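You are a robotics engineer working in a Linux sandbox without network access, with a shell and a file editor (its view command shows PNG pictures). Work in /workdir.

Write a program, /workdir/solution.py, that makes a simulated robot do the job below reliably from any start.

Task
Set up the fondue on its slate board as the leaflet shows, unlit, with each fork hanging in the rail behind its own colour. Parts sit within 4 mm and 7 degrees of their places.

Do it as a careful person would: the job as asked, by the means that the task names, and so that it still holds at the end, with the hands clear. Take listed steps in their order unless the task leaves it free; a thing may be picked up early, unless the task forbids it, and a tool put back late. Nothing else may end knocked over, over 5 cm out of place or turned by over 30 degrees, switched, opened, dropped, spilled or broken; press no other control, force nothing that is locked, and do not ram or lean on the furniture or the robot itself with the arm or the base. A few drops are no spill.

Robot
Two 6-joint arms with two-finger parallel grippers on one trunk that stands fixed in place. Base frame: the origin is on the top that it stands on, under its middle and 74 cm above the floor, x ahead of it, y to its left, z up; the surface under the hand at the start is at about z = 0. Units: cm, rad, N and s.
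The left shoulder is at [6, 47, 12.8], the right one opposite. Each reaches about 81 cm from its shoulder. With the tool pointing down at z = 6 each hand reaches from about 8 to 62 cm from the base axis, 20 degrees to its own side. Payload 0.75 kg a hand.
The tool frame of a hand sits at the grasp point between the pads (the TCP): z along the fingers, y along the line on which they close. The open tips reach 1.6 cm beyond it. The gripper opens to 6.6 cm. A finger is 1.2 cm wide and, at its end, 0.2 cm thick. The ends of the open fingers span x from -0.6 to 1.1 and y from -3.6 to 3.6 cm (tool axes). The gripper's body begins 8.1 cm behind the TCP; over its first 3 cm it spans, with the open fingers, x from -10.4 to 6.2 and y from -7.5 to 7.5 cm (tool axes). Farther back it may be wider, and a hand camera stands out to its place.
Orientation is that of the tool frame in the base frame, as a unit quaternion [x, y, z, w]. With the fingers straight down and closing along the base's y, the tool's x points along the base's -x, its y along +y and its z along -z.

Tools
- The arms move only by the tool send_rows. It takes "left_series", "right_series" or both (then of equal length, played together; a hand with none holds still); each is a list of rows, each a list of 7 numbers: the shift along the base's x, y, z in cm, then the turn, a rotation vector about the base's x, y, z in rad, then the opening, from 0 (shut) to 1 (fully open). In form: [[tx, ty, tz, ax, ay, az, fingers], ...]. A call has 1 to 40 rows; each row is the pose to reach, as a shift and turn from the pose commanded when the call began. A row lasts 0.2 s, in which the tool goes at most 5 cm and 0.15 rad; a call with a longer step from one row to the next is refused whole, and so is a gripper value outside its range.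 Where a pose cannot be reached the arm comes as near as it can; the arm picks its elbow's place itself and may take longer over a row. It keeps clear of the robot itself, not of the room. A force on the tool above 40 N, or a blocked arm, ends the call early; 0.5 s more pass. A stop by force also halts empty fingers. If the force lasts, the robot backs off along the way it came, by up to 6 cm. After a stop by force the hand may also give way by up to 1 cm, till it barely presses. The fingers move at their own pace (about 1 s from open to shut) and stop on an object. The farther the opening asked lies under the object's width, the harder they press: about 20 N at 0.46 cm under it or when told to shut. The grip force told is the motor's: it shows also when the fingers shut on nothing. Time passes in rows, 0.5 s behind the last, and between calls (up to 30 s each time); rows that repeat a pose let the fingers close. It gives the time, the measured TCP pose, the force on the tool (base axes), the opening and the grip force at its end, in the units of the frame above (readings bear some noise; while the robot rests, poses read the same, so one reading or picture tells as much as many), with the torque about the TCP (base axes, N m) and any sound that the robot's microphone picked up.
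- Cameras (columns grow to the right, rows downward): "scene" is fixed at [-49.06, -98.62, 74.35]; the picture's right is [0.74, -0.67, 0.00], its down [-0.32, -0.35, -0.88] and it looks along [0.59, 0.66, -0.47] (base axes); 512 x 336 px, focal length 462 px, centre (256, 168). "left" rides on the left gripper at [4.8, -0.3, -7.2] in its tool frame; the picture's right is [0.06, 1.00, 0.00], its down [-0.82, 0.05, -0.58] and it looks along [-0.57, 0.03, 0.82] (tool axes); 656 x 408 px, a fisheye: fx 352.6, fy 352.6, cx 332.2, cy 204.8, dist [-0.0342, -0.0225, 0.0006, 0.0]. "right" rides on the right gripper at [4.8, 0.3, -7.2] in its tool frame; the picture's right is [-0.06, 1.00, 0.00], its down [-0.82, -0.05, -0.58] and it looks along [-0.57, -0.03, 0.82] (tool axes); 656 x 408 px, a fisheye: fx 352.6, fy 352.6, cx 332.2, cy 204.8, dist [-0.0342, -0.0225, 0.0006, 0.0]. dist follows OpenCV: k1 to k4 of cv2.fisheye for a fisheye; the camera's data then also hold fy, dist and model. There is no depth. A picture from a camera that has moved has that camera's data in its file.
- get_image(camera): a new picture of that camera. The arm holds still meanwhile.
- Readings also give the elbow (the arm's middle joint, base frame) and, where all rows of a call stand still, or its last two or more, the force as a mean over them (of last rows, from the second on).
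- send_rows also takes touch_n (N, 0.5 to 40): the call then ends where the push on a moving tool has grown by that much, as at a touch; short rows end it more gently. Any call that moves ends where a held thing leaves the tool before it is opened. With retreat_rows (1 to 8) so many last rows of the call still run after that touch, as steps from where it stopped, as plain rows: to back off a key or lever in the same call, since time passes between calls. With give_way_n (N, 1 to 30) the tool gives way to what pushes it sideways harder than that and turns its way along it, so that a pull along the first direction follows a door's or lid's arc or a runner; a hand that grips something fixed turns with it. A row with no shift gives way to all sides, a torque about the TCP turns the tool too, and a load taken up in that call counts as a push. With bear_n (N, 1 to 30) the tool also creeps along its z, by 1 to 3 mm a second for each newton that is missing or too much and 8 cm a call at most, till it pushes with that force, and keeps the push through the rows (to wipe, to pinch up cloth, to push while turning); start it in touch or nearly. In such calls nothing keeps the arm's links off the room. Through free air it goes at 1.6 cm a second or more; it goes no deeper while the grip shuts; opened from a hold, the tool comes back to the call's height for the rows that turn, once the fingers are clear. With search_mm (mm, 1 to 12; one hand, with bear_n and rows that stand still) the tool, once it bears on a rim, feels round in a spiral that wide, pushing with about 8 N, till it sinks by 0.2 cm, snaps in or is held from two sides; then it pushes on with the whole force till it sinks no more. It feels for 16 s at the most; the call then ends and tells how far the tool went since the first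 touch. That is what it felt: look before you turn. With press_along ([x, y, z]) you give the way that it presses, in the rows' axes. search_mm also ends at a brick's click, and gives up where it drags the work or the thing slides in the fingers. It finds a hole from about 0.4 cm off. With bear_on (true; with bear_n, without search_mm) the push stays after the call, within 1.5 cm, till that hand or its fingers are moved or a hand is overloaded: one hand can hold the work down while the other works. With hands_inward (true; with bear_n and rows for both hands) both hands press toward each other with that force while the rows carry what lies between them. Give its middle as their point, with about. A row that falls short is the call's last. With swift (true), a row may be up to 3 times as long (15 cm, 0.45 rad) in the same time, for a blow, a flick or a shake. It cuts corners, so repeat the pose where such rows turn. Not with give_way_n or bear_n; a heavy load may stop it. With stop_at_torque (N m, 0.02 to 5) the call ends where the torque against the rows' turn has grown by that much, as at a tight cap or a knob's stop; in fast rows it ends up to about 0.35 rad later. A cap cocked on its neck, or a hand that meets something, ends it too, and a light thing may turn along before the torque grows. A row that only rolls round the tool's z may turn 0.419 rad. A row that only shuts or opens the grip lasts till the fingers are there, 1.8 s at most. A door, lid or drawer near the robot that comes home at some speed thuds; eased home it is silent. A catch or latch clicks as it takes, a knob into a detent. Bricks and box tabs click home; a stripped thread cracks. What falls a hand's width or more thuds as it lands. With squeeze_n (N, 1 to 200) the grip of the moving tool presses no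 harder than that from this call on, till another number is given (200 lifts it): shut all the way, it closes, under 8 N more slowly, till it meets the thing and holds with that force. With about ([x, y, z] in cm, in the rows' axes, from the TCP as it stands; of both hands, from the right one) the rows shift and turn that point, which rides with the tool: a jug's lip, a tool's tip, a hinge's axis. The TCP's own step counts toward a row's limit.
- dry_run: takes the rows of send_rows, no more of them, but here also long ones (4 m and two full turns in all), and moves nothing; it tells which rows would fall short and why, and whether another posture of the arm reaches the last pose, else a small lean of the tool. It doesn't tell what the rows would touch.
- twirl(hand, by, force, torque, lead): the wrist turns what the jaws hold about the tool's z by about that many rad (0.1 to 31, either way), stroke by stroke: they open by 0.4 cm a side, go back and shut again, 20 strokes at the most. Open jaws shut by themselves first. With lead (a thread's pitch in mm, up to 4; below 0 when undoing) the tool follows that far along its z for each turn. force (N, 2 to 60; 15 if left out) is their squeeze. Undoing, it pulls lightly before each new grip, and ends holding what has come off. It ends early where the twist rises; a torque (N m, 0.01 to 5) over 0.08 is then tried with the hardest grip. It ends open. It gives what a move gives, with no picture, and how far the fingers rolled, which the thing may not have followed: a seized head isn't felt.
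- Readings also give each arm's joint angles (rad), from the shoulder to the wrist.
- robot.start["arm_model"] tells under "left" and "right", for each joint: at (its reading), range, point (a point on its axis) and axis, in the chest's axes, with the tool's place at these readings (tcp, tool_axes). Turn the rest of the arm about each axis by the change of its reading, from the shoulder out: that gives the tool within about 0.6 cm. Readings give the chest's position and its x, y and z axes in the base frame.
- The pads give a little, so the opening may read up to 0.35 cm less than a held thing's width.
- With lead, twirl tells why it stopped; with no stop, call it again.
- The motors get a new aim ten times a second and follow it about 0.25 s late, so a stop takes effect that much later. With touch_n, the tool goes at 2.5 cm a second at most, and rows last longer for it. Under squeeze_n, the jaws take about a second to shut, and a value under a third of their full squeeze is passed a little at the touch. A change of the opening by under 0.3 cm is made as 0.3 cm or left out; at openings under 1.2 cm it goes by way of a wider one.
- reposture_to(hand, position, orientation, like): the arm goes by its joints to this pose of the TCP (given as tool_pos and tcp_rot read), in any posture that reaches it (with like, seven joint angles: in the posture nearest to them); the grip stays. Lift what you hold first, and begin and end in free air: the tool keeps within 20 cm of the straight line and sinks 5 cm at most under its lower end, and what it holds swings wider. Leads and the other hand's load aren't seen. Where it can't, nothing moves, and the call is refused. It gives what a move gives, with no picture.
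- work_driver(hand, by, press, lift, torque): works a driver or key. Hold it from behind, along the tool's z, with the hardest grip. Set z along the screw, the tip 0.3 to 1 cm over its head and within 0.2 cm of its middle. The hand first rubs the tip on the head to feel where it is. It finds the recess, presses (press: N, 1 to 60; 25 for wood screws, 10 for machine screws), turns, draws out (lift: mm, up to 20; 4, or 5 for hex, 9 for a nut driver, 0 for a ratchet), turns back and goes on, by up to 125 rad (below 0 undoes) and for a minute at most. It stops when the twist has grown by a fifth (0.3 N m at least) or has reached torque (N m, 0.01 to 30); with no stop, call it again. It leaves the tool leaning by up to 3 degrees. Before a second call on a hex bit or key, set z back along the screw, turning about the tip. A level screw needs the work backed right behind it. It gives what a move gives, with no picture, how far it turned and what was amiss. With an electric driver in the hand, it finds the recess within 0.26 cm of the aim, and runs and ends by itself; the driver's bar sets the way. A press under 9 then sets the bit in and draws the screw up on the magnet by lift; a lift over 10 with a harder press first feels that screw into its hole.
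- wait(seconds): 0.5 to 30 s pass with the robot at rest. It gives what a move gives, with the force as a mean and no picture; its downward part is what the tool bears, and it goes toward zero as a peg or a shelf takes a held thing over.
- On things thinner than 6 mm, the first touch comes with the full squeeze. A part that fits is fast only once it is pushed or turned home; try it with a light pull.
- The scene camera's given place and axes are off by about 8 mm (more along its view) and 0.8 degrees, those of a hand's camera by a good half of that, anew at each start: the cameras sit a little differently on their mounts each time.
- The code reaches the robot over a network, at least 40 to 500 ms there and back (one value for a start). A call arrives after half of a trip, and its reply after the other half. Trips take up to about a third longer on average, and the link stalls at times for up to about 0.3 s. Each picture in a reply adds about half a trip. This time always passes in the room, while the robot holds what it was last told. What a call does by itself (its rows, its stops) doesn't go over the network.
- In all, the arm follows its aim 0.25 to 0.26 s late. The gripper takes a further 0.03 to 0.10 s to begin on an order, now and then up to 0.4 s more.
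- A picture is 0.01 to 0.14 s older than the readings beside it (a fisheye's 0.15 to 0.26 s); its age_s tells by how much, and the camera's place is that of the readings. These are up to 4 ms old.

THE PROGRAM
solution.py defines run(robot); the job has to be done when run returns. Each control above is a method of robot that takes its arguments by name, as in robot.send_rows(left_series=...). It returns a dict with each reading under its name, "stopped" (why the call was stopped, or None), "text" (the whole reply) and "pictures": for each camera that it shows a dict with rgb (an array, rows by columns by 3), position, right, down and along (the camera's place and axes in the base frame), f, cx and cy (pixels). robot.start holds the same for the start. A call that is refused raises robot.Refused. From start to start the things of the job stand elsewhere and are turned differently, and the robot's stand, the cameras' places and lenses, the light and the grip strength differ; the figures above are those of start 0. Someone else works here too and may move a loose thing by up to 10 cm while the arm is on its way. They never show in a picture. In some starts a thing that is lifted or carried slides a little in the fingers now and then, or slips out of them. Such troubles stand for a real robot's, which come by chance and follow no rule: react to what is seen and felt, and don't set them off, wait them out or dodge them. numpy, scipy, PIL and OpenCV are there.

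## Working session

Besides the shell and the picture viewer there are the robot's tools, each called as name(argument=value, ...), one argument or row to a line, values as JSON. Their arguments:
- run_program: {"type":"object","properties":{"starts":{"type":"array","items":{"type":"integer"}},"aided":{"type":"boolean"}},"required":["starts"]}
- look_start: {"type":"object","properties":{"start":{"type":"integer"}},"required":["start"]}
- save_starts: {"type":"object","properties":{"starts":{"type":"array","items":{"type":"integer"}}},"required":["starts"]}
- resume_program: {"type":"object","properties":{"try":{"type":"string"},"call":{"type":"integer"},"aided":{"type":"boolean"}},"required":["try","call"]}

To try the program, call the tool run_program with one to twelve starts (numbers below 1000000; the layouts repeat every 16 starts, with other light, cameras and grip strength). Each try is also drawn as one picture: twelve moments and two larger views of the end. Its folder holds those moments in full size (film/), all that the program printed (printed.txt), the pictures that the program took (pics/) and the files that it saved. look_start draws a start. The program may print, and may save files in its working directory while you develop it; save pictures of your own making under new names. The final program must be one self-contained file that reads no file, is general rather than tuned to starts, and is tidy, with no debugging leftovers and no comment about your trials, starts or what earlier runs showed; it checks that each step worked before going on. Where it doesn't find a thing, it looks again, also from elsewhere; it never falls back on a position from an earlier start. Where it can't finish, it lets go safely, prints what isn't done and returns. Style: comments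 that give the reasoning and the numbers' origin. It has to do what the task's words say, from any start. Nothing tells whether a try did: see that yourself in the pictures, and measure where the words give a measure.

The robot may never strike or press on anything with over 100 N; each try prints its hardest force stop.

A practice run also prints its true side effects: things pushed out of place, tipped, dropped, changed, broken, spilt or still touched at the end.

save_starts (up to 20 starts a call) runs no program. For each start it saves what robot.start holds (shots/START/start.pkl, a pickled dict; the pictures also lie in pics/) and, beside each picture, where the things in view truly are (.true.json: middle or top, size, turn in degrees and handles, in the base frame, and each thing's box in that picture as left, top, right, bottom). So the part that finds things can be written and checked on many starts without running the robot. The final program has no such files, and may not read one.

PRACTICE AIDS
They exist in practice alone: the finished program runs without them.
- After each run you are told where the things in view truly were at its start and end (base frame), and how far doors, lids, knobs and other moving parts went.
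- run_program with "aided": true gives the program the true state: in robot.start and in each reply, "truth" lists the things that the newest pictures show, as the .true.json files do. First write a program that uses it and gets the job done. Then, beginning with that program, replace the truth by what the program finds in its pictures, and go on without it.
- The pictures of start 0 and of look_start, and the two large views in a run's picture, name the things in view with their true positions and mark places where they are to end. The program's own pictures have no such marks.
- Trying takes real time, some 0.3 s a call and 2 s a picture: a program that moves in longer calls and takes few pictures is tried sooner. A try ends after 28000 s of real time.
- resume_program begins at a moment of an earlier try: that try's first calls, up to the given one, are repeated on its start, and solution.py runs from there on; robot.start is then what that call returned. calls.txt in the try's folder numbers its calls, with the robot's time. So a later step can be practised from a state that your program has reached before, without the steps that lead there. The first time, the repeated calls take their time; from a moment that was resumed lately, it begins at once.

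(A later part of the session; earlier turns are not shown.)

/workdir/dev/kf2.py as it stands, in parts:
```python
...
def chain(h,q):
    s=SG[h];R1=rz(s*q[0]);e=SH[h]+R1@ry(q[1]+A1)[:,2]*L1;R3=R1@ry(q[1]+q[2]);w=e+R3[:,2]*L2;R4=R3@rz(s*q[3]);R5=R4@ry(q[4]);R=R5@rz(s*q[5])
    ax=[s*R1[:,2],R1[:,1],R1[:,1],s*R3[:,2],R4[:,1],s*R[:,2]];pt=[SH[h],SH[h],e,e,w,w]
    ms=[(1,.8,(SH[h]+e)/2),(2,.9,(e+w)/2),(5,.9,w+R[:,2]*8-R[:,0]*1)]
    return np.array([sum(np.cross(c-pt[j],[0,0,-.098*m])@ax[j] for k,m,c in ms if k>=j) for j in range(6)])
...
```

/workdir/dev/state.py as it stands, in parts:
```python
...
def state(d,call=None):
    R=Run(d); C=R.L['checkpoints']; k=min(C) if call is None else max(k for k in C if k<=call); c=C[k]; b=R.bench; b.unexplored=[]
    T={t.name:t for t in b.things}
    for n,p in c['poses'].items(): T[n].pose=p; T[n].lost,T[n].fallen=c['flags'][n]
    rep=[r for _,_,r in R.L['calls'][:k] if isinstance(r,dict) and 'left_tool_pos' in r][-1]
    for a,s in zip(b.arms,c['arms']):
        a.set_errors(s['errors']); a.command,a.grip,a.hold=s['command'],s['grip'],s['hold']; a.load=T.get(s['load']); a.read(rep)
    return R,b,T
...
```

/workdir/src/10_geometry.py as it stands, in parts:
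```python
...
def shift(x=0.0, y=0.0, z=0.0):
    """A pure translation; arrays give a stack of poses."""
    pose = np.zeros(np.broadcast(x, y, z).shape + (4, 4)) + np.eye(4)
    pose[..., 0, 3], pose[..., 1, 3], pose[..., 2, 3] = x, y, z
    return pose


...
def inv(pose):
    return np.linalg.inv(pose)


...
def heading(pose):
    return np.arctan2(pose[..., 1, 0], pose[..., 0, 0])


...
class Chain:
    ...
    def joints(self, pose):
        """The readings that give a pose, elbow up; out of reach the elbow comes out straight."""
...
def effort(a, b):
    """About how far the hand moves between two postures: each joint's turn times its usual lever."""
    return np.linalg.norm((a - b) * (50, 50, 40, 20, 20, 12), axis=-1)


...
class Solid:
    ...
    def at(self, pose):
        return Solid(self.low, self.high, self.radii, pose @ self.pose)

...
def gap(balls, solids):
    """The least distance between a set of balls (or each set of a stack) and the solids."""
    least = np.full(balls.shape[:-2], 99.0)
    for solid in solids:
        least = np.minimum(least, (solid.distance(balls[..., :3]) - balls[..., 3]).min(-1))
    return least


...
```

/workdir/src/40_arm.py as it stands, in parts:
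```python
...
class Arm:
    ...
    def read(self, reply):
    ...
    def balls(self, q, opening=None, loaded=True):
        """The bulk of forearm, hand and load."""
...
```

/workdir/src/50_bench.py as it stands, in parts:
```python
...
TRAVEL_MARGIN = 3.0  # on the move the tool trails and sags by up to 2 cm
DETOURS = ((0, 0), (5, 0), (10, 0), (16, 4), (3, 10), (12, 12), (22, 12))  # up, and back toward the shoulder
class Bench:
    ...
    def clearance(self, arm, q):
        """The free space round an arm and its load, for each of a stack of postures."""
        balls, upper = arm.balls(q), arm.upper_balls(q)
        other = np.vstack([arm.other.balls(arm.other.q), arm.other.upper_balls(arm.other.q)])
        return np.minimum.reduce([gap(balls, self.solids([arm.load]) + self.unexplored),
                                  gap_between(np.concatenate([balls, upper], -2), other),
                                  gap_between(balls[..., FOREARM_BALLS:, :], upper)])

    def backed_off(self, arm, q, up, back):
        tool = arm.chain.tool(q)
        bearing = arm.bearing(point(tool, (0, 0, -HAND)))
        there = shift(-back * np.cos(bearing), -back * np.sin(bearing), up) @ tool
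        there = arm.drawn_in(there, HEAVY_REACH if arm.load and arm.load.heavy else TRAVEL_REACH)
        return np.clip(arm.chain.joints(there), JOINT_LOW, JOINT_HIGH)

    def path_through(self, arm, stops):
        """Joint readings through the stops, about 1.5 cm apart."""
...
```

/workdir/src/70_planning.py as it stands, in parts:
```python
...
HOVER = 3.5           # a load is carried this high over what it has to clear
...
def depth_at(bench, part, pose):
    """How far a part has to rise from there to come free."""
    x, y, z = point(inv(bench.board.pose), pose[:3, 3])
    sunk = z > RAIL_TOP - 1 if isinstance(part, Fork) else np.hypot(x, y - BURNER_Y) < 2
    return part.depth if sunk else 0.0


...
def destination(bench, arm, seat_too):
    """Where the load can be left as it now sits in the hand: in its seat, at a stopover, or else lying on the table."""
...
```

```bash
cd /workdir && cat src/65_eyes.py src/70_planning.py
```

```text
# ---------------------------------------------------------------------------------------------
# Finding things
# ---------------------------------------------------------------------------------------------

# High views for the left arm (the right one mirrors them): the TCP's x, y, z and the tool's azimuth.
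# The camera looks outward from under the hand, so together they cover the table from the shoulders on.
BOARD_LOOKOUTS = ((30, 10, 30, -0.2), (36, 26, 32, -0.9), (20, 10, 32, 0.0), (34, 40, 33, 0.0))
TABLE_LOOKOUTS = ((17, 13, 31, -1.2), (12, 31, 31, -1.3), (29, 29, 34, -0.7), (36, 44, 34, -0.3), (19, 37, 31, -0.6), (21, 48, 31, 0.1))


class Eyes:
    def __init__(self, bench):
        self.bench = bench
        self.used = []  # where pictures have been taken from since the last step that worked

    def look_out(self, arm, lookout):
        x, y, z, azimuth = np.multiply(lookout, (1, -arm.chain.sense, 1, -arm.chain.sense))
        self.bench.park(arm.other)
        arm.grip = 1.0
        self.bench.travel(arm, np.clip(arm.chain.joints(shift(x, y, z) @ aimed(azimuth, 0.0)), JOINT_LOW, JOINT_HIGH))
        return arm.picture()

    def find_board(self):
        for lookout, arm in itertools.product(BOARD_LOOKOUTS, self.bench.arms):
            view = self.look_out(arm, lookout)
            pose = find_rail(view)
            if pose is not None:
                self.bench.board.pose = shift(*point(pose, (0, 0, 6))[:2]) @ turn("z", heading(pose))
                return view
        raise Trouble("the board is nowhere in sight")

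    def calibrate(self):
        """One arm looks before and after the other, so that a move of the board between them shows."""
        view = self.find_board()
        calibration = Calibration(self.bench)
        calibration.add(view)
        for arm, count in ((view.arm, BOARD_VIEWS - 2), (view.arm.other, BOARD_VIEWS), (view.arm, BOARD_VIEWS)):
            calibration.tour(arm, count)
        for arm in self.bench.arms:
            calibration.add_fingers(arm)
        if calibration.solve() > 2.5:
            raise Trouble("the pictures of the board do not agree")
        self.bench.board.lost = False

    def paint_share(self, thing, pose, views):
        """The share of a thing's patches that are nearer in tint to its own paint than to any other."""
        if not thing.patches:
            return 1.0
        paint, places = thing.patches
        found = [view.colours(apply(pose, places)[None]) for view in views]
        tints = tint(np.vstack([colours[seen] for colours, seen in found]))
        if not len(tints):
            return 0.0
        # Gloss and shade change a paint's saturation more than its hue, so strong tints are levelled.
        levelled = lambda t: t / (np.linalg.norm(t, axis=-1, keepdims=True) + 0.15)
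        own = levelled(tint(PAINT[paint]))
        names = COLOURS if isinstance(thing, Fork) and pose[2, 3] > RAIL_TOP else PAINT  # only forks stand on the rail
        rivals = [r for r in levelled(tint(np.array([PAINT[name] for name in names]))) if np.linalg.norm(r - own) > 0.28]
        apart = np.linalg.norm(levelled(tints)[:, None] - np.array([own, *rivals]), axis=-1)
        return np.mean(apart.argmin(1) == 0)

    def fit_near(self, thing, views, guess, reach, twist, rise=0.02, tip=0.005, turning=0.1):
        """Fit a resting thing within that distance and turn of a guess; rise and tip are the doubts
        about its height and its lean. The fit's credit (0 to 1) says how sure it is."""
        shape, steps = self.bench.exposed(thing, guess), span(reach, max(0.1, reach / 10))
        stacks = [shift(*grid(steps, steps).T) @ swivelled(guess, a) for a in span(twist if thing.period else 0, 0.05)]
        start = np.concatenate(stacks)[np.argmax([scores(shape, poses, views) for poses in stacks])]
        fit = Fit(shape, start, views, (tip, tip, turning if thing.period else 1e-4, 0.5, 0.5, rise))
        fit.credit = fit.match * min(self.paint_share(thing, fit.pose, views) / 0.6, 1) * min(fit.count / 40, 1)
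        return fit

    def search(self, thing, views, flats, strictness=0.0):
        """Look for a thing in its niches, then anywhere in these pictures. Returns whether it was found."""
        best, board = None, self.bench.board.pose
        for lying in [None, *thing.lyings]:
            if lying is None:
                guesses = [board @ niche for niche in thing.niches
                           if thing.pose is not None and np.linalg.norm((board @ niche - thing.pose)[:2, 3]) < 3]
            else:
                level = round(thing.level + lying[2, 3], 2)
                if level not in flats:
                    flats[level] = flat_slopes(views, level)
                guesses = spot(thing.shape, lying, level, thing.headings, flats[level], 8)
            for fit in itertools.islice(self.try_out(thing, guesses, views), 3):
                best = fit if best is None or fit.credit > best.credit else best
            if best and best.credit > 0.8:
                break
        if best: shown('search ' + thing.name, thing, best, best.views, quiet=best.credit > thing.least_credit + 0.1 and len(_LOG['views']) < 40 or best.credit < thing.least_credit - 0.15)  #DEV
        if best and best.credit > min(thing.least_credit + strictness, 0.8):
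            self.bench.put(thing, best.pose)
        return not thing.lost

    def try_out(self, thing, guesses, views):
        """Fit each guess that is possible and has the right colour to the two pictures that show it best."""
        for guess in guesses:
            edges = apply(guess, thing.shape(point(inv(guess), (0, 0, 500)))[:, :3])
            merit = [view.sees(edges).mean() / np.linalg.norm(view.eye - edges.mean(0)) for view in views]
            near = [views[i] for i in np.argsort(merit)[::-1][:2]]
            if self.paint_share(thing, guess, near) < 0.3 or not self.bench.could_rest(thing, guess):
                continue
            if thing.period and 1 < thing.level < RAIL_TOP:  # handle, legs and lugs lie off the level that was searched
                guess = best_turn(thing.shape, guess, near, thing.period / 2)
            fit = self.fit_near(thing, near, guess, 5.0 if thing is self.bench.leaflet else 0.4, 0.05)
            fit.credit *= min(fit.count / (0.6 * len(near) * len(edges)), 1)  # a few edges match easily by chance
            fit.views = near  #DEV
            yield fit

    def survey(self):
        """Look for the things that are lost: closely where they were last, then over the whole table,
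        then again from elsewhere. A poor match counts only when there is no better. What three such searches do not find is given up."""
        views, arms = [], [arm for arm in self.bench.arms if not arm.load]
        lost = [thing for thing in self.bench.things if thing.lost and thing.vain_searches < 3]
        lost.sort(key=lambda thing: thing.least_credit)  # what is easily mistaken comes when the rest is known
        for lookouts, strictness in (((), 0.18), (TABLE_LOOKOUTS, 0.09), (BOARD_LOOKOUTS, 0.0)):
            if lost:
                views += [self.look_out(arm, lookout) for arm in arms for lookout in lookouts]
            for thing in lost:
                if thing.pose is not None and not lookouts:
                    views += self.look_round(arms, thing)
            flats = {}
            lost = [thing for thing in lost if not (views and self.search(thing, views, flats, strictness))]
        for thing in lost:
            thing.vain_searches += 1

    def look_round(self, arms, thing):
        """Two pictures from above of where a thing was last, or has fallen; by the nearer arm if it can."""
        views, place = [], thing.pose[:3, 3] * (1, 1, not thing.fallen) + 2 * UP
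        for arm in sorted(2 * list(arms), key=lambda arm: np.linalg.norm(arm.chain.shoulder - place)):
            if len(views) < 2:
                self.bench.park(arm.other)
                views += self.look_at(arm, thing, [place, *place + ring_of_balls(8, 0, 0, 6)[:, :3]], 27, 1.1, earlier=views)
        return views

    def confirm(self, part, view):
        """Measure a part from close by before it is gripped: someone may have moved it."""
        if isinstance(part, Fork) and lean(part.pose) < 0.5:
            fit = self.fit_near(part, [view], part.pose, 0.3, 0.0, rise=0.1, tip=0.02, turning=0.01)
            # A handle's width tells its distance less well than the place of its hole does.
            was, now = (point(pose, 3 * UP) - view.eye for pose in (part.pose, fit.pose))
            fit.pose = shift(*unit(now) * np.linalg.norm(was) - now) @ fit.pose
        else:
            fit = self.fit_near(part, [view], part.pose, 1.0, 0.1, rise=0.05)
        shown('confirm', part, fit, [view])  #DEV
        if (fit.credit if isinstance(part, Fork) else fit.match * min(fit.count / 40, 1)) < 0.5:  # from close by steel mirrors any colour
            self.bench.lose(part)
            raise Trouble(f"the {part.name} is not where it was")
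        part.pose = fit.pose

    def register(self, view, landmark=None):
        """Correct a picture's pose by the board in it (or by a seated part), which takes out the
        calibration's last millimetres. Returns whether that shows where it should."""
        board = self.bench.board
        thing, pose = (landmark, board.pose @ landmark.seat) if landmark else (board, board.pose)
        fit = Fit(self.bench.exposed(thing, pose), pose, [view], (0.005,) * 3 + (0.2,) * 3)
        good = (fit.match - 0.45) * fit.count > 5 and np.linalg.norm((fit.pose - pose)[:2, 3]) < 0.7
        if not good or fit.match < 0.6 or np.linalg.norm((fit.pose - pose)[:3, 3]) > 0.5: shown('register', thing, fit, [view])  #DEV
        if good:
            view.place(pose @ inv(fit.pose) @ view.pose)
        return bool(good)

    def hidden(self, arm, q, thing, target):
        """From which of these postures a point on a thing is out of the picture, or behind something else."""
        cameras = arm.camera(q)
        x, y, z = point(inv(cameras), target).T
        eyes, which = np.unique(cameras[:, :3, 3].round(1), axis=0, return_inverse=True)
        probes = np.pad(target + (eyes - target)[:, None] * np.linspace(0.1, 0.9, 16)[:, None], ((0, 0), (0, 0), (0, 1)))
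        room = np.minimum(gap(probes, self.bench.solids([thing])),
                          gap_between(probes, arm.other.balls(arm.other.q, loaded=False)))
        fingers = carry(arm.chain.tool(q), finger_balls(FULL_OPENING))
        room = np.minimum(room[which.ravel()], gap_between(probes[which.ravel()], fingers))
        return (room < 0.3) | (abs(np.arctan2(x, z)) > 0.85) | (abs(np.arctan2(y, z)) > 0.56)

    def look_at(self, arm, thing, targets, distance, elevation, keep_clear=None, earlier=()):
        """Take a picture of some points at a thing (aiming at the first) from as nearly that distance and elevation
        as can be had, across the earlier pictures, and not from where looking has been in vain."""
        bench = self.bench
        arm.grip, arm.opening = 1.0, FULL_OPENING
        q = bench.viewpoints(arm, targets[0], distance * np.array([1, 1.25, 1.6, 2.0]), elevation + span(0.3, 0.3), span(2.8, 0.7))
        if keep_clear is not None:
            q = q[gap_between(arm.balls(q), keep_clear) > TRAVEL_MARGIN]
        eyes = arm.camera(q)[:, :3, 3]
        sight = unit(eyes - targets[0])
        cost = np.linalg.norm(eyes - targets[0], axis=1) / distance
        for view in earlier:  # the error of a crossing grows as its sight lines close up
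            cost /= np.maximum(abs(unit(sight[:, :2]) @ unit(np.cross(UP, view.eye - targets[0]))[:2]), 0.15)
        for eye in self.used:
            cost += 0.5 * (np.linalg.norm(eyes - eye, axis=1) < 5)
        hidden = [self.hidden(arm, q, thing, target) for target in targets]
        cost += (2 * abs(np.arcsin(sight[:, 2]) - elevation) + 3 * hidden[0] + 5 * np.mean(hidden, 0)
                 + 0.05 / (joint_room(q) + 0.1) + effort(q, arm.q) / 300)
        for i in np.argsort(cost)[:40:8]:
            path = bench.route(arm, q[i])
            if path is not None:
                note('    view', len(q), cost[i], np.array(hidden)[:, i].astype(int), np.linalg.norm(eyes[i] - targets[0]).round(), np.arcsin(sight[i, 2]), np.degrees(np.arctan2(sight[i, 1], sight[i, 0])).round(), q[i, 5].round(1))  #DEV
                arm.follow(path)
                self.used.append(eyes[i])
                return [arm.picture()]
        return []

    def measure_hold(self, arm, views):
        """Find how the load sits in the hand. The pads fix it along their closing line (the tool's y),
        but it may have slid across that line or swung about it."""
        part = arm.load
        shape, fits = self.bench.exposed(part, part.pose), []
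        grip = inv(arm.hold)
        pinch = shift(*point(grip, PINCH)) @ turn("z", np.arctan2(-grip[0, 1], grip[1, 1]))  # in the part's frame
        for swing, slide in ((0.06, 0.2), (0.4, 1.0)):
            steps = grid(span(swing / 3, 0.03), span(swing, 0.02), [0], span(slide, 0.2), [0], span(slide / 2, 0.2))
            start = best_of(shape, part.pose @ pinch @ to_pose(steps) @ inv(pinch), views)
            if isinstance(part, Fork):
                start = best_of(shape, start @ shift(z=span(0.6 + slide, 0.1)), views)
            elif part.period:
                start = best_turn(shape, Fit(shape, start, views, (0.05, 0.05, 0.01, 0.3, 0.3, 0.3)).pose, views, 0.25)
            fits.append(Fit(shape, start, views, (0.05, 0.05, part.heading_doubt, 0.3, 0.3, 0.3)))
            if fits[-1].match > 0.7:
                break
        fit = fits[-1] if fits[-1].match > fits[0].match + 0.03 else fits[0]
        shown('hold', part, fit, views)  #DEV
        pinched = gap(carry(inv(fit.pose) @ arm.tool, finger_balls(arm.opening)), part.solids) < 0.6
        if fit.match < 0.45 or fit.count < 40 or not pinched:
            raise Trouble(f"the {part.name} is not seen in the hand")
        part.pose, arm.hold = fit.pose, inv(arm.tool) @ fit.pose

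    def inspect(self, part, goal, views):
        """Measure a part that has been let go, and return whether it is home; it may have caught on its
        seat's rim. Depth is told poorly, so it counts as home if that explains the pictures about as well."""
        shape = self.bench.exposed(part, part.pose)
        start = best_of(shape, shift(z=np.linspace(0, (goal - part.pose)[2, 3], 5)) @ part.pose, views)
        free = Fit(shape, start, views, (0.03, 0.03, part.heading_doubt, 0.2, 0.2, 0.2))
        home = Fit(shape, goal @ turn("z", heading(inv(goal) @ free.pose)), views, (0.003, 0.003, part.heading_doubt, 0.08, 0.08, 0.01))
        fit = home if home.match > free.match - 0.06 else free
        note('    free', free.match, to_step(inv(goal) @ free.pose).round(2), 'home', home.match, len(views))  #DEV
        shown('inspect', part, fit, views)  #DEV
        part.pose, part.lost = fit.pose, fit.match < 0.45
        return fit is home and not part.lost


# ---------------------------------------------------------------------------------------------
# Choosing the arm and the grip
# ---------------------------------------------------------------------------------------------

NEAR, FAR = 3.5, 7.5  # a hand stops this far short of its grip: tips just over the part, and all of it in view
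HOVER = 3.5           # a load is carried this high over what it has to clear
EASY = 6.0            # the cost of a move that leaves joints and hand ample room
Move = collections.namedtuple("Move", "cost arm grip goal roll", defaults=(None, None, None, 0.0))


def hand_costs(bench, arm, part, tools, depth, own_solids=()):
    """The cost of taking or leaving a part that sits that deep, for each of a stack of tool poses.
    It grows as joints near their limits and as the hand nears other things."""
    stops = [tools, tools @ shift(z=-NEAR), tools @ shift(z=-FAR),
             shift(z=(depth + HOVER) / 2) @ tools, shift(z=depth + HOVER) @ tools]
    q = arm.chain.joints(np.stack(stops, 1))
    room = joint_room(q).min(1)
    usable = np.flatnonzero((room > 0) & (np.ptp(q, axis=1).max(1) < 1.5))
    costs = np.full(len(tools), np.inf)
    if len(usable):
        balls, others = arm.balls(q[usable], part.opening, loaded=False), bench.solids([part])
        slim = balls[0, 0, :, 3] < 1  # the fingers' ends, which have to go close to things
        tips, bulk = balls[:, :, slim], balls[:, :, ~slim]
        tips = np.minimum(gap(tips, others).min(1), gap(tips[:, :3], own_solids).min(1))
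        bulk = np.minimum(gap(bulk, others).min(1), gap(bulk[:, :3], own_solids).min(1) + 1.5)
        cost = 0.25 / (room[usable] + 0.08) + 2 / np.clip(bulk, 0.6, 3) ** 2
        if part.heavy:
            reach = np.linalg.norm(point(stops[-1][usable], (0, 0, -HAND)) - arm.chain.shoulder, axis=1)
            cost += 0.6 * np.maximum(reach - HEAVY_REACH, 0)
        costs[usable] = np.where((tips > -0.25) & (bulk > 0.6), cost, np.inf)
    return costs


class Site:
    """A place where a part is or may be left, with each arm's costs by bearing (rows) and grip (columns).
    After failures chance is mixed into them, so that the same move is not tried over and over."""

    def __init__(self, bench, part, pose):
        self.part, self.pose, self.costs = part, pose, {}
        tools = (pose @ turn("z", BEARINGS)[:, None] @ part.grips).reshape(-1, 4, 4)
        for arm in bench.arms:
            costs = hand_costs(bench, arm, part, tools, depth_at(bench, part, pose), [s.at(pose) for s in part.solids])
            costs += CHANCE.uniform(0, max(part.failures - 1, 0), len(costs))
            self.costs[arm] = costs.reshape(len(BEARINGS), -1) + part.grip_costs / 2

    def move_to(self, there, turns, turned=0):
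        """The cheapest move to another site. The part starts turned by so many of the BEARINGS,
        and may end turned by any of turns."""
        part, best = self.part, Move(np.inf)
        for (arm, costs), k in itertools.product(self.costs.items(), turns):
            total = (np.roll(costs, -turned, 0) + np.roll(there.costs[arm], -k, 0))[::part.grip_step]
            b, g = np.unravel_index(total.argmin(), total.shape)
            if total[b, g] < best.cost:
                best = Move(total[b, g], arm, turn("z", BEARINGS[b * part.grip_step]) @ part.grips[g], there.pose @ turn("z", BEARINGS[k]))
        return best


def depth_at(bench, part, pose):
    """How far a part has to rise from there to come free."""
    x, y, z = point(inv(bench.board.pose), pose[:3, 3])
    sunk = z > RAIL_TOP - 1 if isinstance(part, Fork) else np.hypot(x, y - BURNER_Y) < 2
    return part.depth if sunk else 0.0


def free_spots(bench, part, lying=np.eye(4)):
    """Places on the table with room for a part however it is turned: where it is, or where both arms reach."""
    places = grid(np.arange(14, 44, 3.0), span(39, 3.0))
    spots = shift(*np.vstack([part.pose[:2, 3], places[np.argsort(np.hypot(*(places - (22, 0)).T))]]).T)
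    spun = np.vstack(carry(turn("z", BEARINGS[::3]) @ lying, part.balls))
    return spots[gap(carry(spots, spun), bench.solids([part])[1:]) > 1.5][:4]


def stopovers(bench, part):
    """Where a part can be left for a change of grip or of hands: a fork in any free hole of the
    rail, anything else on the table."""
    if not isinstance(part, Fork):
        return list(free_spots(bench, part))
    holes = [bench.board.pose @ niche for niche in part.niches]
    return [pose for pose in holes if gap(carry(pose, part.balls[-3:]), bench.solids([part])) > 1]


def plan(bench, part):
    """The next move for a part: straight to its seat where one grip serves both ends, else to a
    stopover. Where the rail is in the way, a fork is taken with the hand rolled about it."""
    home = Site(bench, part, bench.board.pose @ part.seat)
    best, betweens = Move(np.inf), None
    for roll in (0.0, 0.2, -0.2, 0.32, -0.32) if lean(part.pose) > 1 else (0.0,):
        here = Site(bench, part, part.pose @ turn("z", roll))
        moves = [here.move_to(home, part.alike)]
        if moves[0].cost > EASY:
            betweens = betweens or [Site(bench, part, pose) for pose in stopovers(bench, part)]
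            for between, k in itertools.product(betweens, range(len(BEARINGS))):
                first = here.move_to(between, [k])
                moves.append(first._replace(cost=first.cost + between.move_to(home, part.alike, k).cost + 1))
        best = min(best, *(m._replace(cost=m.cost + 8 * abs(roll), roll=roll) for m in moves), key=lambda m: m.cost)
        if best.cost < EASY:
            break
    if best.arm is None:
        bench.lose(part)  # perhaps it has been seen wrongly
        raise Trouble(f"neither hand can take the {part.name} to its place")
    return best


def destination(bench, arm, seat_too):
    """Where the load can be left as it now sits in the hand: in its seat, at a stopover, or else lying on the table."""
    part, turns = arm.load, turn("z", BEARINGS)
    choices = [bench.board.pose @ part.seat @ turns[part.alike]] if seat_too else []
    choices += [pose @ turns for pose in stopovers(bench, part) if not np.allclose(pose, bench.board.pose @ part.seat)]
    if isinstance(part, Fork):
        lyings = (turns[:, None] @ part.lyings[0] @ turns[::part.grip_step]).reshape(-1, 4, 4)
        choices += [spot @ lyings for spot in free_spots(bench, part, part.lyings[0])]
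    for poses in choices:
        costs = hand_costs(bench, arm, part, poses @ inv(arm.hold), depth_at(bench, part, poses[0]))
        if costs.min() < np.inf:
            return poses[costs.argmin()]
    raise Trouble(f"there is nowhere to leave the {part.name}")
```

```bash
cd /workdir && cat dev/n.sh; grep -n -B12 -A3 "TROUBLE" runs/021_start18/notes.txt | cut -c1-170 | head -90
```

```text
#!/bin/bash
# compact notes: n.sh RUNGLOB [extra pattern to drop]
for d in /workdir/runs/$1*; do echo "== $(basename $d)"; grep -v " lower \|at grip\|closed \|lifted\|confirm\|settled\|${2:-zzzz}" $d/notes.txt | sed -E 's/^\[([0-9]+) v-?[0-9]+ [0-9]+s\] +/\1 /; s/, / /g; s/-0\.0([] ])/0\1/g; s/0\.0([] ])/0\1/g; s/([[ -])0\./\1./g' | cut -c1-140; done
379-[875 v102 1173s]     lower 0.407 [-0.003, -0.033] [-0.002, 0.003, -0.0] lag 0.539 owed 0.625 5.75
380-[876 v102 1174s]     lower 0.408 [-0.061, -0.103] [-0.003, 0.007, 0.001] lag 0.837 owed 0.926 5.75
381-[877 v102 1176s]   lowered 0.408 0.678 TRUE [-0.03, -4.8, 5.7] -89
382-[887 v104 1184s]     free 0.804 [0.0, 0.0, 0.01, 0.14, 0.02, 0.01] home 0.805 2
383-[887 v104 1184s]   inspect#67 299 0.8  turn [-0.0, 0.01, 0.0] nose [0.05, -0.15, -0.68]
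384-[887 v104 1184s]   placed [0.0, 0.0, 0.01, 0.12, 0.02, 0.0] TRUE [0.07, -4.9, 5.0] -89
385-[887 v104 1184s] MOVE pot stand left 2.919 tilt 30.0 0.0 [0.0, -2.2, 1.4]
386-[894 v105 1200s]   confirm#68 136 0.94 0.94 turn [0.0, -0.0, 0.0] nose [0.01, 0.2, -0.04]
387-[898 v106 1203s]   confirm#69 116 0.96 0.96 turn [0.0, -0.0, -0.0] nose [0.01, 0.01, -0.02]
388-[903 v106 1208s]   at grip [0.001, 0.001, -0.003] [-0.029, -0.075, 0.045] 0.469
389-[904 v106 1210s]   closed 1.64 [-0.002, 0.005, 0.003] [-0.08, -0.057, 0.016]
390-[907 v106 1213s]   lifted 1.64 [-0.002, -0.003, -0.005] [-0.044, 0.038, 0.034] -0.683
391:[907 v106 1213s] TROUBLE the left arm finds no free way
392:[907 v106 1213s] TROUBLE the left arm finds no free way
393-[910 v106 1228s]     lower 1.577 [0.015, -0.037] [0.008, -0.006, -0.013] lag 0.545 owed 0.0 1.64
394-[911 v106 1229s]     lower 1.196 [0.067, 0.028] [0.006, -0.004, -0.008] lag 0.469 owed 0.0 1.64
395-[912 v106 1230s]     lower 0.804 [-0.023, -0.009] [0.005, 0.004, -0.0] lag 0.39 owed 0.0 1.64
396-[913 v106 1231s]     lower 0.624 [-0.003, -0.084] [-0.001, 0.005, -0.002] lag 0.493 owed 0.0 1.64
397-[914 v106 1232s]     lower 0.265 [0.084, 0.026] [0.0, -0.0, 0.003] lag 0.435 owed 0.0 1.64
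398-[915 v106 1232s]     lower -0.014 [0.081, 0.045] [0.0, -0.0, 0.002] lag 0.457 owed 0.0 1.64
399-[925 v108 1241s]     free 0.962 [-0.01, -0.01, -0.01, -0.07, -0.11, -0.1] home 0.963 2
400-[925 v108 1241s]   inspect#70 134 0.96  turn [0.0, -0.0, -0.01] nose [0.08, -0.06, 0.01]
401-[925 v108 1241s]   placed [-0.0, -0.0, -0.01, -0.09, -0.05, -0.0] TRUE [-30.73, 23.24, 3.5] -179
402-[925 v108 1241s] MOVE pot stand left 3.602 tilt 30.0 0.0 [0.0, -2.2, 1.4]
403-[929 v109 1245s]   confirm#71 131 0.97 0.97 turn [0.0, -0.0, -0.0] nose [0.03, -0.03, -0.06]
404-[933 v110 1249s]   confirm#72 115 0.97 0.97 turn [0.0, -0.0, 0.0] nose [0.01, 0.03, 0.03]
405-[940 v110 1255s]   at grip [-0.002, 0.001, 0.004] [-0.051, 0.035, -0.028] 0.019
406-[941 v110 1257s]   closed 1.66 [-0.001, 0.001, 0.001] [-0.02, -0.014, -0.048]
407-[944 v110 1260s]   lifted 1.64 [-0.003, -0.0, -0.005] [-0.054, 0.009, 0.002] -0.532
408:[944 v110 1260s] TROUBLE the left arm finds no free way
409:[944 v110 1260s] TROUBLE the left arm finds no free way
410-[946 v110 1272s]     lower 1.856 [-0.036, 0.159] [0.003, -0.002, -0.005] lag 0.449 owed 0.0 1.64
411-[947 v110 1273s]     lower 1.599 [0.058, 0.031] [0.004, -0.003, -0.006] lag 0.496 owed 0.0 1.64
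412-[948 v110 1274s]     lower 1.367 [0.018, -0.076] [0.0, -0.002, -0.0] lag 0.553 owed 0.0 1.64
```

```bash
cd /workdir && cat dev/state.py; cat dev/hooks.py 2>/dev/null | head -90; ls dev; sed -n '412,440p' runs/021_start18/notes.txt | grep -v " lower " | cut -c1-150
```

```text
exec(open('/workdir/dev/load.py').read())
def state(d,call=None):
    R=Run(d); C=R.L['checkpoints']; k=min(C) if call is None else max(k for k in C if k<=call); c=C[k]; b=R.bench; b.unexplored=[]
    T={t.name:t for t in b.things}
    for n,p in c['poses'].items(): T[n].pose=p; T[n].lost,T[n].fallen=c['flags'][n]
    rep=[r for _,_,r in R.L['calls'][:k] if isinstance(r,dict) and 'left_tool_pos' in r][-1]
    for a,s in zip(b.arms,c['arms']):
        a.set_errors(s['errors']); a.command,a.grip,a.hold=s['command'],s['grip'],s['hold']; a.load=T.get(s['load']); a.read(rep)
    return R,b,T
if __name__=='__main__':
    R,b,T=state(sys.argv[1],int(sys.argv[2]) if len(sys.argv)>2 else None)
    print(*[f'{t.name[:6]} {t.pose[:3,3].round(1).tolist()} {np.degrees(heading(t.pose)):.0f};' for t in b.things if t.pose is not None])
def shown(what, part, fit, views, quiet=False):
    _LOG.setdefault('fits', []).append(dict(what=what, name=part.name, pose=fit.pose, before=part.pose, views=[v.index for v in views], cams=[v.pose for v in views], match=fit.match,
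        poses={t.name: t.pose for t in _STATE['bench'].things}, board=_STATE['bench'].board.pose, credit=getattr(fit, 'credit', None), count=fit.count))
    before = fit.pose if part.pose is None else part.pose; nose = getattr(part, 'nose', np.eye(4))
    if not quiet: note('  %s#%d' % (what, len(_LOG['fits']) - 1), fit.count, round(fit.match, 2), round(getattr(fit, 'credit', 0), 2) or '', 'turn', to_step(fit.pose @ inv(before))[:3].round(2), 'nose', (fit.pose @ nose - before @ nose)[:3, 3].round(2))
_bench_init = Bench.__init__
def _logged_bench(self, robot):
    _bench_init(self, robot); _STATE['bench'] = self
Bench.__init__ = _logged_bench
def truly(part):
    T = _STATE['truth'] or []
    B = [t for t in T if t['name'] == 'fondue board']; P = [t for t in T if t['name'] == ('fondue fork' if isinstance(part, Fork) else part.name)]
    if not B or not P or part.pose is None: return ''
    t = min(P, key=lambda t: np.linalg.norm(t['centre'] - part.pose[:3, 3])); b = shift(*B[0]['centre'][:2]) @ turn('z', np.radians(B[0]['yaw']))
    return 'TRUE %s %.0f' % (point(inv(b), t['centre']).round(2).tolist(), np.degrees(wrap(np.radians(t['yaw'] - B[0]['yaw']))))
def checkpoint(bench):
    _LOG.setdefault('checkpoints', {})[len(_LOG['calls'])] = dict(poses={t.name: t.pose for t in bench.things}, flags={t.name: (t.lost, t.fallen) for t in bench.things},
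        arms=[dict(errors=a.errors, command=a.command, grip=a.grip, load=a.load and a.load.name, hold=a.hold, held_width=a.held_width) for a in bench.arms])
ba.py
ba2.py
base0.py
build.sh
cam.py
cmd.py
collect.py
ed.py
fing.py
fing2.py
fit.py
fits.py
fr.py
fr2.py
fr3.py
groups.py
harness.py
hooks.py
jt.py
kf.py
kf2.py
kin.py
lastcall.py
load.py
low.py
mont.py
n.sh
plot.py
pnp.py
refit.py
resume.py
searches.py
slides.py
stack.py
state.py
t_find.py
t_fr.py
t_look.py
t_plan.py
t_spot.py
t_survey.py
t_views.py
t_y.py
tau.py
tips.py
track.py
x_micro.py
x_pot.py
x_work.py
[963 v112 1287s]     free 0.948 [-0.01, -0.01, -0.01, 0.11, -0.09, -0.07] home 0.948 2
[963 v112 1287s]   inspect#73 134 0.95  turn [-0.0, -0.0, -0.01] nose [0.02, -0.08, 0.01]
[963 v112 1287s]   placed [-0.0, -0.0, -0.02, 0.04, -0.04, -0.0] TRUE [-30.63, 23.35, 3.5] -179
[963 v112 1287s] MOVE pot stand right 5.033 tilt 42.0 0.0 [0.0, -2.2, 1.4]
[970 v113 1301s]   confirm#74 132 0.72 0.72 turn [0.0, -0.0, 0.0] nose [0.02, -0.08, 0.02]
[974 v114 1304s]   confirm#75 120 0.7 0.7 turn [-0.0, -0.0, 0.0] nose [0.0, -0.03, 0.02]
[978 v114 1308s]   at grip [0.001, -0.001, 0.008] [-0.029, 0.09, 0.015] 0.276
[979 v114 1310s]   closed 1.66 [0.001, -0.0, 0.006] [0.042, 0.08, 0.035]
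[982 v114 1313s]   lifted 1.66 [0.011, 0.004, 0.002] [-0.135, -0.007, 0.417] -2.99
[987 v114 1325s]     view 693 2.074 [0, 0, 0, 0, 0, 0, 0, 1, 0] 29.0 0.75 150.0 1.1
[990 v115 1330s]     view 693 2.655 [0, 0, 0, 1, 0, 0, 0, 0, 0] 37.0 0.75 60.0 2.7
[994 v116 1339s]   hold#76 279 0.91  turn [-0.01, 0.0, 0.02] nose [-0.09, -0.21, -0.12]
[1008 v116 1353s]   lowered -0.079 -0.079 TRUE [-0.03, -2.1, 4.9] 120
[1018 v118 1362s]     free 0.822 [-0.0, 0.0, 0.0, 0.07, 0.08, -0.03] home 0.817 2
[1018 v118 1362s]   inspect#77 230 0.82  turn [0.0, 0.0, 0.01] nose [0.05, 0.1, 0.08]
[1018 v118 1362s]   placed [-0.0, 0.0, 0.01, 0.05, 0.06, -0.0] TRUE [-0.03, -2.1, 4.9] 120
```

```bash
cd /workdir && cat src/35_things.py
```

```text
# The parts. A part's frame has its origin in the middle of its foot, and z up its axis.

def holder_shape(eye):
    """A steel cup. From afar its thin rim blurs, and only its grey on the table's green tells it."""
    rim = ANY if eye[2] < 100 else tint(against("steel", "table"))
    return join([arc(2.95, 2.19, 64, rim), arc(2.66, 2.07, 48, ANY), drum_sides(eye, 2.95, 0.3, 2.0, 5, ANY)])


def tin_shape(eye):
    blue = 0.6 * tint(PAINT["blue"])
    return join([arc(2.21, 3.2, 64, against("gel", "blue")), drum_ends(eye, 2.56, 0.1, 3.15, 40, blue),
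                 drum_sides(eye, 2.58, 0.3, 3.0, 8, blue)])


def regulator_shape(eye):
    """A cap with a flame hole and twelve air holes; its handle points along x."""
    vents = [arc(0.18, 1.25, 4, DARK, 2.1 * np.cos(a), 2.1 * np.sin(a), weight=0.5) for a in np.arange(12) * PI / 6]
    return join([arc(2.95, 1.25, 48, ANY, start=0.2, end=2 * PI - 0.2), arc(1.22, 1.24, 28, DARK), *vents,
                 line((3.1, -0.42, 1.25), (4.9, -0.42, 1.25), 4, ANY), line((4.9, 0.42, 1.25), (3.1, 0.42, 1.25), 4, ANY),
                 block(eye, (5.05, -0.62, 0.6), (8.25, 0.62, 1.7), tint(against("wood", "table")), 0.25, 0.2)])


def stand_shape(eye):
    legs = join([drum_sides(eye, 0.4, 0.3, 6.0, 14, DARK, x, y) for x, y in LEGS]
                + [arc(0.35, 0.05, 3, DARK, x, y, *grazing(eye, 0.4, x, y)) for x, y in LEGS])
    lower, upper = crossing(legs, eye, 6.25), crossing(legs, eye, 7.0)
    hidden = (np.maximum(lower, upper) > 4.1) & (np.minimum(lower, upper) < 6.0)
    return join([drum_ends(eye, 5.89, 6.25, 7.0, 72, DARK), bore(eye, 4.2, 6.25, 6.9, 56, -DARK), legs[~hidden]])


def pot_shape(eye):
    """Red outside and pale inside; its lugs point along x. From close by, gloss pales its outer edges."""
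    red = 0.6 * tint(PAINT["red"])
    outer = ANY if eye[2] < 100 else red
    lugs = join([block(eye, (a, -1.72, 5.2), (b, 1.72, 6.2), outer, 0.25, 0.25) for a, b in ((5.9, 8.8), (-8.8, -5.9))])
    lugs = lugs[(abs(lugs[:, 0]) > 6.5) & (crossing(lugs, eye, 7.1) > 6.4)]
    return join([arc(6.09, 7.1, 80, -red), drum_ends(eye, 6.36, 1.9, 7.1, 56, outer),
                 drum_sides(eye, 6.36, 2.2, 5.0, 8, outer), lugs])


def guard_shape(eye):
    """A flat ring with a collar standing on its inner edge."""
    rim = arc(6.6, 1.0, 80, ANY)
    mouth = arc(3.56, 2.2, 56, DARK)
    mouth[crossing(mouth, eye, 0.7) > 3.8, 6:9] = ANY  # there the collar's bright inside shows
    return join([rim[crossing(rim, eye, 2.2) > 4.0], mouth])


FORK_TIP, HANDLE_END = -9.9, 7.0  # a fork's origin is its handle's foot; its two tines spread along x


def fork_shape(paint):
    def shape(eye):
        across = unit(np.cross(UP, eye))
        tines = 0.06 * across + (0.26 * np.sign(across[0]), 0, 0)
        return join([block(eye, (-0.6, -0.6, 0), (0.6, 0.6, HANDLE_END), paint, 0.25),
                     drum_sides(eye, 0.37, -0.95, -0.3, 2, ANY), drum_sides(eye, 0.15, -7.2, -1.7, 14, ANY),
                     line(tines - 9.7 * UP, tines - 8.0 * UP, 6, ANY), line(-tines - 8.0 * UP, -tines - 9.7 * UP, 6, ANY)])
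    return shape


def rest_shape(eye):
    return block(eye, (-12.2, -6.2, 0), (12.2, 6.2, 0.6), tint(against("wood", "table")), 0.7)


LEAFLET_FACE = shift(z=0.5) @ turn("x", PI / 3)  # from the middle of its lower edge, leaning back along y


def leaflet_shape(eye):
    """The sheet's edges, and those of the dark plan view that is printed on it."""
    pieces = []
    for corners, counts, contrast in (([(-21, 25), (-21, 0), (21, 0), (21, 25)], (16, 48, 16), (0.6, 0.45, 0.55)),
                                      ([(5.2, 7), (5.2, 1.4), (15, 1.4), (15, 7)], (8, 10, 8), DARK)):
        corners = apply(LEAFLET_FACE, np.c_[corners, np.zeros(4)])
        pieces += [line(a, b, n, contrast) for a, b, n in zip(corners, corners[1:], counts)]
    return join(pieces)


# ---------------------------------------------------------------------------------------------
# The things: how each is known, how it is gripped, and where it belongs
# ---------------------------------------------------------------------------------------------

PINCH = np.array([0.39, 0.0, 1.0])  # in the tool's frame: the middle of the fingertips' last square centimetre
TIP_HALF = 0.53                     # from there to the tips' end and sides
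BEARINGS = np.arange(24) * PI / 12  # from which a hand may come at a part


class Thing:
    """Level is the height of its top edges, period the turn after which it looks the same (0 if
    it is round), and patches are a paint's name with points on its top that show this paint."""

    def __init__(self, name, shape, solids, level=0.0, period=2 * PI, patches=None, least_credit=0.5):
        self.name, self.shape, self.solids = name, shape, solids
        self.level, self.period, self.patches, self.least_credit = level, period, patches, least_credit
        self.headings = np.arange(0, period, 0.08) if period else [0.0]
        self.lyings, self.niches = [np.eye(4)], []  # how it may lie anywhere, and its special places on the board
        self.pose, self.lost, self.fallen = None, True, False  # once lost, the pose is where it was last
        self.vain_searches = 0

    def shape_at(self, pose):
        return self.shape


class Part(Thing):
    """A thing to be put on the board. Its seat is its pose there, and depth how far it sinks into
    that seat. Grips are tool poses in its frame, each with a cost; width is what they close on."""

    keep_level = True
    heavy = False
    nose = np.eye(4)  # the end that enters the seat first
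    landmark = None   # what it is aimed by instead of the board, where that is hidden
    elevation = 0.75  # from which it is best seen over its seat
    grip_step = 1     # the grips may be turned to every so many of the BEARINGS

    def __init__(self, name, shape, solids, balls, seat, depth, grips, width, opening, **looks):
        super().__init__(name, shape, solids, **looks)
        self.balls, self.seat, self.depth = np.vstack(balls), seat, depth
        (self.grips, self.grip_costs), self.width, self.opening = grips, width, opening
        self.lyings, self.niches = [np.eye(4), shift(z=SLATE_TOP)], [seat]
        self.heading_doubt = 0.08 if self.period else 1e-4
        self.alike = np.arange(0, len(BEARINGS), max(1, round(self.period / BEARINGS[1])))  # turns that change nothing
        self.failures = 0


def round_grips(radius, lowest):
    """Grips that close along a radius, on a wall or (radius 0) on the whole part, with the tips
    reaching down to a given height. The hand leans only as far as it must to reach."""
    side, tilt = grid(np.unique([-radius, radius]), np.radians(np.arange(0, 55, 6))).T
    height = lowest + TIP_HALF * (np.cos(tilt) + np.sin(tilt))
    return shift(0, side, height) @ aimed(0.0, tilt) @ shift(*-PINCH), 2 * tilt ** 2


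def fork_grips():
    """Grips on two faces of the square handle: best at right angles to it and low, near the fork's middle."""
    height, tilt = grid((2.6, 4.0, 5.6), np.radians(np.arange(0, 105, 10))).T
    return shift(z=height) @ aimed(0.0, tilt) @ shift(*-PINCH + 0.3 * UP), 0.7 * abs(tilt - PI / 2) + 0.15 * height


HANGING = {colour: shift(x, HOLE_Y, RAIL_TOP + 0.2) for colour, x in HOLE_X.items()}  # the ferrule stands 2 mm proud


class Fork(Part):
    keep_level = False
    nose = shift(z=FORK_TIP)
    elevation = 0.55
    grip_step = len(BEARINGS) // 4

    def __init__(self, colour):
        paint = (0.6, 0.7, 1.0) if colour == "white" else 0.5 * tint(PAINT[colour])
        self.colour = colour
        super().__init__(colour + " fork", fork_shape(paint),
                         [Solid((-0.6, -0.6, 0), (0.6, 0.6, HANDLE_END)), tube(0.3, FORK_TIP, 0)],
                         [(0, 0, z, 0.7 if z > 0 else 0.4) for z in np.linspace(FORK_TIP + 0.4, HANDLE_END - 0.5, 12)],
                         HANGING[colour], -FORK_TIP - 0.2, fork_grips(), 1.2, 3.0,
                         period=PI, patches=(colour, [(0, 0, z) for z in (1, 2, 3, 4, 5, 6)]), least_credit=0.52)
        self.heading_doubt = 1e-4  # the pads square the handle better than pictures can tell
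        self.headings, self.niches = np.arange(0, 2 * PI, 0.08), list(HANGING.values())
        self.lyings = [shift(z=z) @ turn("x", PI / 2) for z in (0.6, 1.8)]  # on the table, or on the rest or the slate

    def shape_at(self, pose):
        """Off the table, a white handle may show darker or lighter than the room behind it."""
        return fork_shape(ANY) if self.colour == "white" and pose[2, 3] > 5 else self.shape


def the_parts():
    """The parts in the leaflet's order."""
    def burner(z, angle=0.0):
        return shift(0, BURNER_Y, z) @ turn("z", angle)

    parts = [
        *map(Fork, COLOURS),
        Part("burner holder", holder_shape, [tube(2.95, 0, 2.2, 2.65)], [ring_of_balls(1.9, 1.1, 1.2, 8)],
             burner(SLATE_TOP), 0.5, round_grips(0, 0.7), 5.9, 6.6, level=2.15, period=0, least_credit=0.72),
        Part("fuel tin", tin_shape, [tube(2.6, 0, 3.2)], [ring_of_balls(1.2, 1.6, 1.7, 6)],
             burner(1.8), 1.8, round_grips(0, 2.1), 5.1, 6.6, level=3.2, period=0, patches=("gel", ring_of_balls(1.2, 3.2, 0)[:, :3])),
        Part("flame regulator", regulator_shape, [tube(2.95, 0, 1.25), Solid((2.9, -0.62, 0.6), (8.25, 0.62, 1.7))],
             [ring_of_balls(2.3, 0.6, 0.75), [(x, 0, 1.1, 0.75) for x in (4, 5.8, 7.6)]],
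             burner(4.1, -PI / 2), 0.9, round_grips(0, 0.25), 5.9, 6.6, level=1.25, least_credit=0.65),
        Part("pot stand", stand_shape, [tube(5.9, 6.25, 7.0, 4.2), *(tube(0.4, 0, 6.3, x=x, y=y) for x, y in LEGS)],
             [ring_of_balls(5.05, 6.6, 0.9, 16), [(x, y, z, 0.5) for x, y in LEGS for z in (0.5, 2.5, 4.5)]],
             burner(SLATE_TOP), 1.1, round_grips(5.05, 5.6), 1.7, 3.8, level=6.8, period=2 * PI / 3),
        Part("fondue pot", pot_shape, [tube(6.35, 1.5, 7.1, 6.08), tube(6.2, 1.3, 2), tube(4.2, 0, 2), Solid((6.2, -1.72, 5.2), (8.8, 1.72, 6.2)),
                                       Solid((-8.8, -1.72, 5.2), (-6.2, 1.72, 6.2))],
             [ring_of_balls(5.2, 6.0, 1.3, 14), ring_of_balls(5.2, 2.8, 1.3, 14), ring_of_balls(3.2, 1.0, 1.0, 8),
              [(x, y, 5.7, 1.0) for x in (-8, 8) for y in (-1, 1)]],
             burner(7.7), 0.7, round_grips(6.22, 4.7), 0.27, 3.0, level=7.1, period=PI),
        Part("splash guard", guard_shape, [tube(6.6, 0.6, 1.0, 3.56), tube(3.9, 0.7, 2.2, 3.56)],
             [ring_of_balls(5.9, 0.7, 0.75, 20)],
             burner(14.1), 0.7, round_grips(3.73, 1.2), 0.33, 2.8, level=1.6, period=0, least_credit=0.65),
    ]
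    pot, guard = parts[-2:]
    pot.heavy, pot.elevation = True, 1.15  # its lugs only stand out from above
    guard.landmark = pot
    return parts
```

```bash
cd /workdir && cat > tmp/t1.py <<'EOF'
import sys
sys.argv=['x']
exec(open('/workdir/dev/state.py').read().split("if __name__")[0])
R,b,T=state('runs/021_start18',908)
print(*[f'{t.name[:6]} {t.pose[:3,3].round(1).tolist()} {np.degrees(heading(t.pose)):.0f};' for t in b.things if t.pose is not None])
arm=b.arms[0]; part=arm.load
print(part.name, arm.q.round(2), arm.other.q.round(2), arm.other.parked.round(2))
goal=destination(b,arm,True)
depth=depth_at(b,part,goal)
g=arm.chain.joints(shift(z=depth+HOVER)@goal@inv(arm.hold))
print(g.round(2), b.clearance(arm,np.array([arm.q,g])))
ends = [[b.backed_off(arm, q, *detour) for detour in DETOURS] for q in (arm.q, g)]
for a,c in itertools.product(*ends):
    path=b.path_through(arm,(arm.q,a,c,g)); room=b.clearance(arm,path)
    gone = np.r_[0, np.cumsum(effort(path[:-1], path[1:]))]
    need = np.minimum(np.minimum(room[0] + 0.15 * gone, room[-1] + 0.15 * (gone[-1] - gone)), TRAVEL_MARGIN)
    lack = ((need - room) * TRAVEL_MARGIN / np.maximum(need, 1.0))
    i=lack.argmax()
    print(round(lack.max(),2), i, len(path), room[i].round(2), end=' | ')
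print()
path=b.path_through(arm,(arm.q,ends[0][2],ends[1][2],g)); print(b.clearance(arm,path).round(1))
for t in b.things:
    if t is not part: print(t.name, gap(arm.balls(path),[s.at(t.pose) for s in t.solids]).min().round(1), end='; ')
EOF
OMP_NUM_THREADS=1 python3 tmp/t1.py
```

```text
board [48.6, -1.0, 0.0] -1; fork r [29.3, -35.2, 0.0] 113; leafle [51.9, -40.2, -0.0] -81; red fo [38.7, 7.6, 12.8] 179; yellow [42.8, 7.5, 12.8] 179; green  [46.7, 7.5, 12.8] 179; blue f [50.7, 7.4, 12.8] 179; white  [54.8, 7.3, 12.8] 179; purple [58.8, 7.3, 12.8] 179; burner [48.5, -3.2, 1.4] -1; fuel t [48.6, -3.1, 1.8] -46; flame  [48.6, -3.3, 4.1] -91; pot st [18.5, 23.3, 3.4] 47; fondue [47.9, 31.8, -0.0] -176; splash [27.5, 41.4, 0.0] -0;
pot stand [ 1.5  -0.07  2.18 -0.63  1.09  1.88] [ 0.03 -0.48  1.76 -0.02  1.85  0.03] [ 0.   -0.49  1.8   0.    1.83  0.  ]
[ 0.99  0.85  0.65 -0.12  1.12  0.24] [3.37 1.96]
4.26 32 60 -1.26 | 4.26 32 59 -1.26 | 4.27 30 61 -1.27 | 3.6 28 63 -0.6 | 4.33 43 63 -1.33 | 3.86 26 64 -0.86 | 3.17 32 67 -0.17 | 4.24 38 63 -1.24 | 4.34 40 62 -1.34 | 3.92 43 64 -0.92 | 3.57 32 66 -0.57 | 4.33 46 66 -1.33 | 3.66 55 66 -0.66 | 2.78 59 69 0.22 | 4.24 39 66 -1.24 | 3.72 44 65 -0.72 | 3.97 46 66 -0.97 | 3.68 36 68 -0.68 | 4.34 36 69 -1.34 | 3.66 58 69 -0.66 | 2.78 61 71 0.22 | 3.69 52 73 -0.69 | 3.75 53 72 -0.75 | 3.42 54 73 -0.42 | 2.74 65 75 0.26 | 4.33 57 77 -1.33 | 3.66 64 75 -0.66 | 2.78 67 77 0.22 | 4.13 62 86 -1.13 | 4.31 64 85 -1.31 | 3.87 53 87 -0.87 | 3.35 55 89 -0.35 | 4.33 68 88 -1.33 | 3.66 77 88 -0.66 | 2.77 81 91 0.23 | 4.02 70 91 -1.02 | 3.71 59 90 -0.71 | 3.48 76 91 -0.48 | 2.74 82 92 0.26 | 4.33 73 93 -1.33 | 3.66 81 92 -0.66 | 2.77 84 94 0.23 | 3.67 66 86 -0.67 | 3.6 67 85 -0.6 | 3.58 71 86 -0.58 | 2.74 77 87 0.26 | 4.33 70 90 -1.33 | 3.66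 77 88 -0.66 | 2.78 78 88 0.22 | 
[ 3.4  4.4  5.5  6.6  7.7  8.8  9.9 10.8 10.9 11.  10.7 10.4 10.1  9.9  9.7  9.5  9.4  9.3  9.3  9.3  9.3  8.6  7.8  7.   6.2  5.6  4.9  4.4  3.9  3.6  2.9  2.1  1.4
  0.8  0.2  0.1  0.7  1.3  1.9  2.   2.   1.9  1.8  1.1  0.3 -0.5 -1.  -0.3  0.4  0.8  0.1  0.   0.2  0.5  1.   1.2  1.   1.   0.6  0.4  0.9  1.3  1.7  2.1  2.3  2. ]
board 0.4; fork rest 21.3; leaflet 10.7; red fork -1.0; yellow fork 0.0; green fork 1.0; blue fork 2.0; white fork 4.4; purple fork 7.6; burner holder 3.1; fuel tin 2.4; flame regulator 2.0; fondue pot 16.0; splash guard 10.4; 
```

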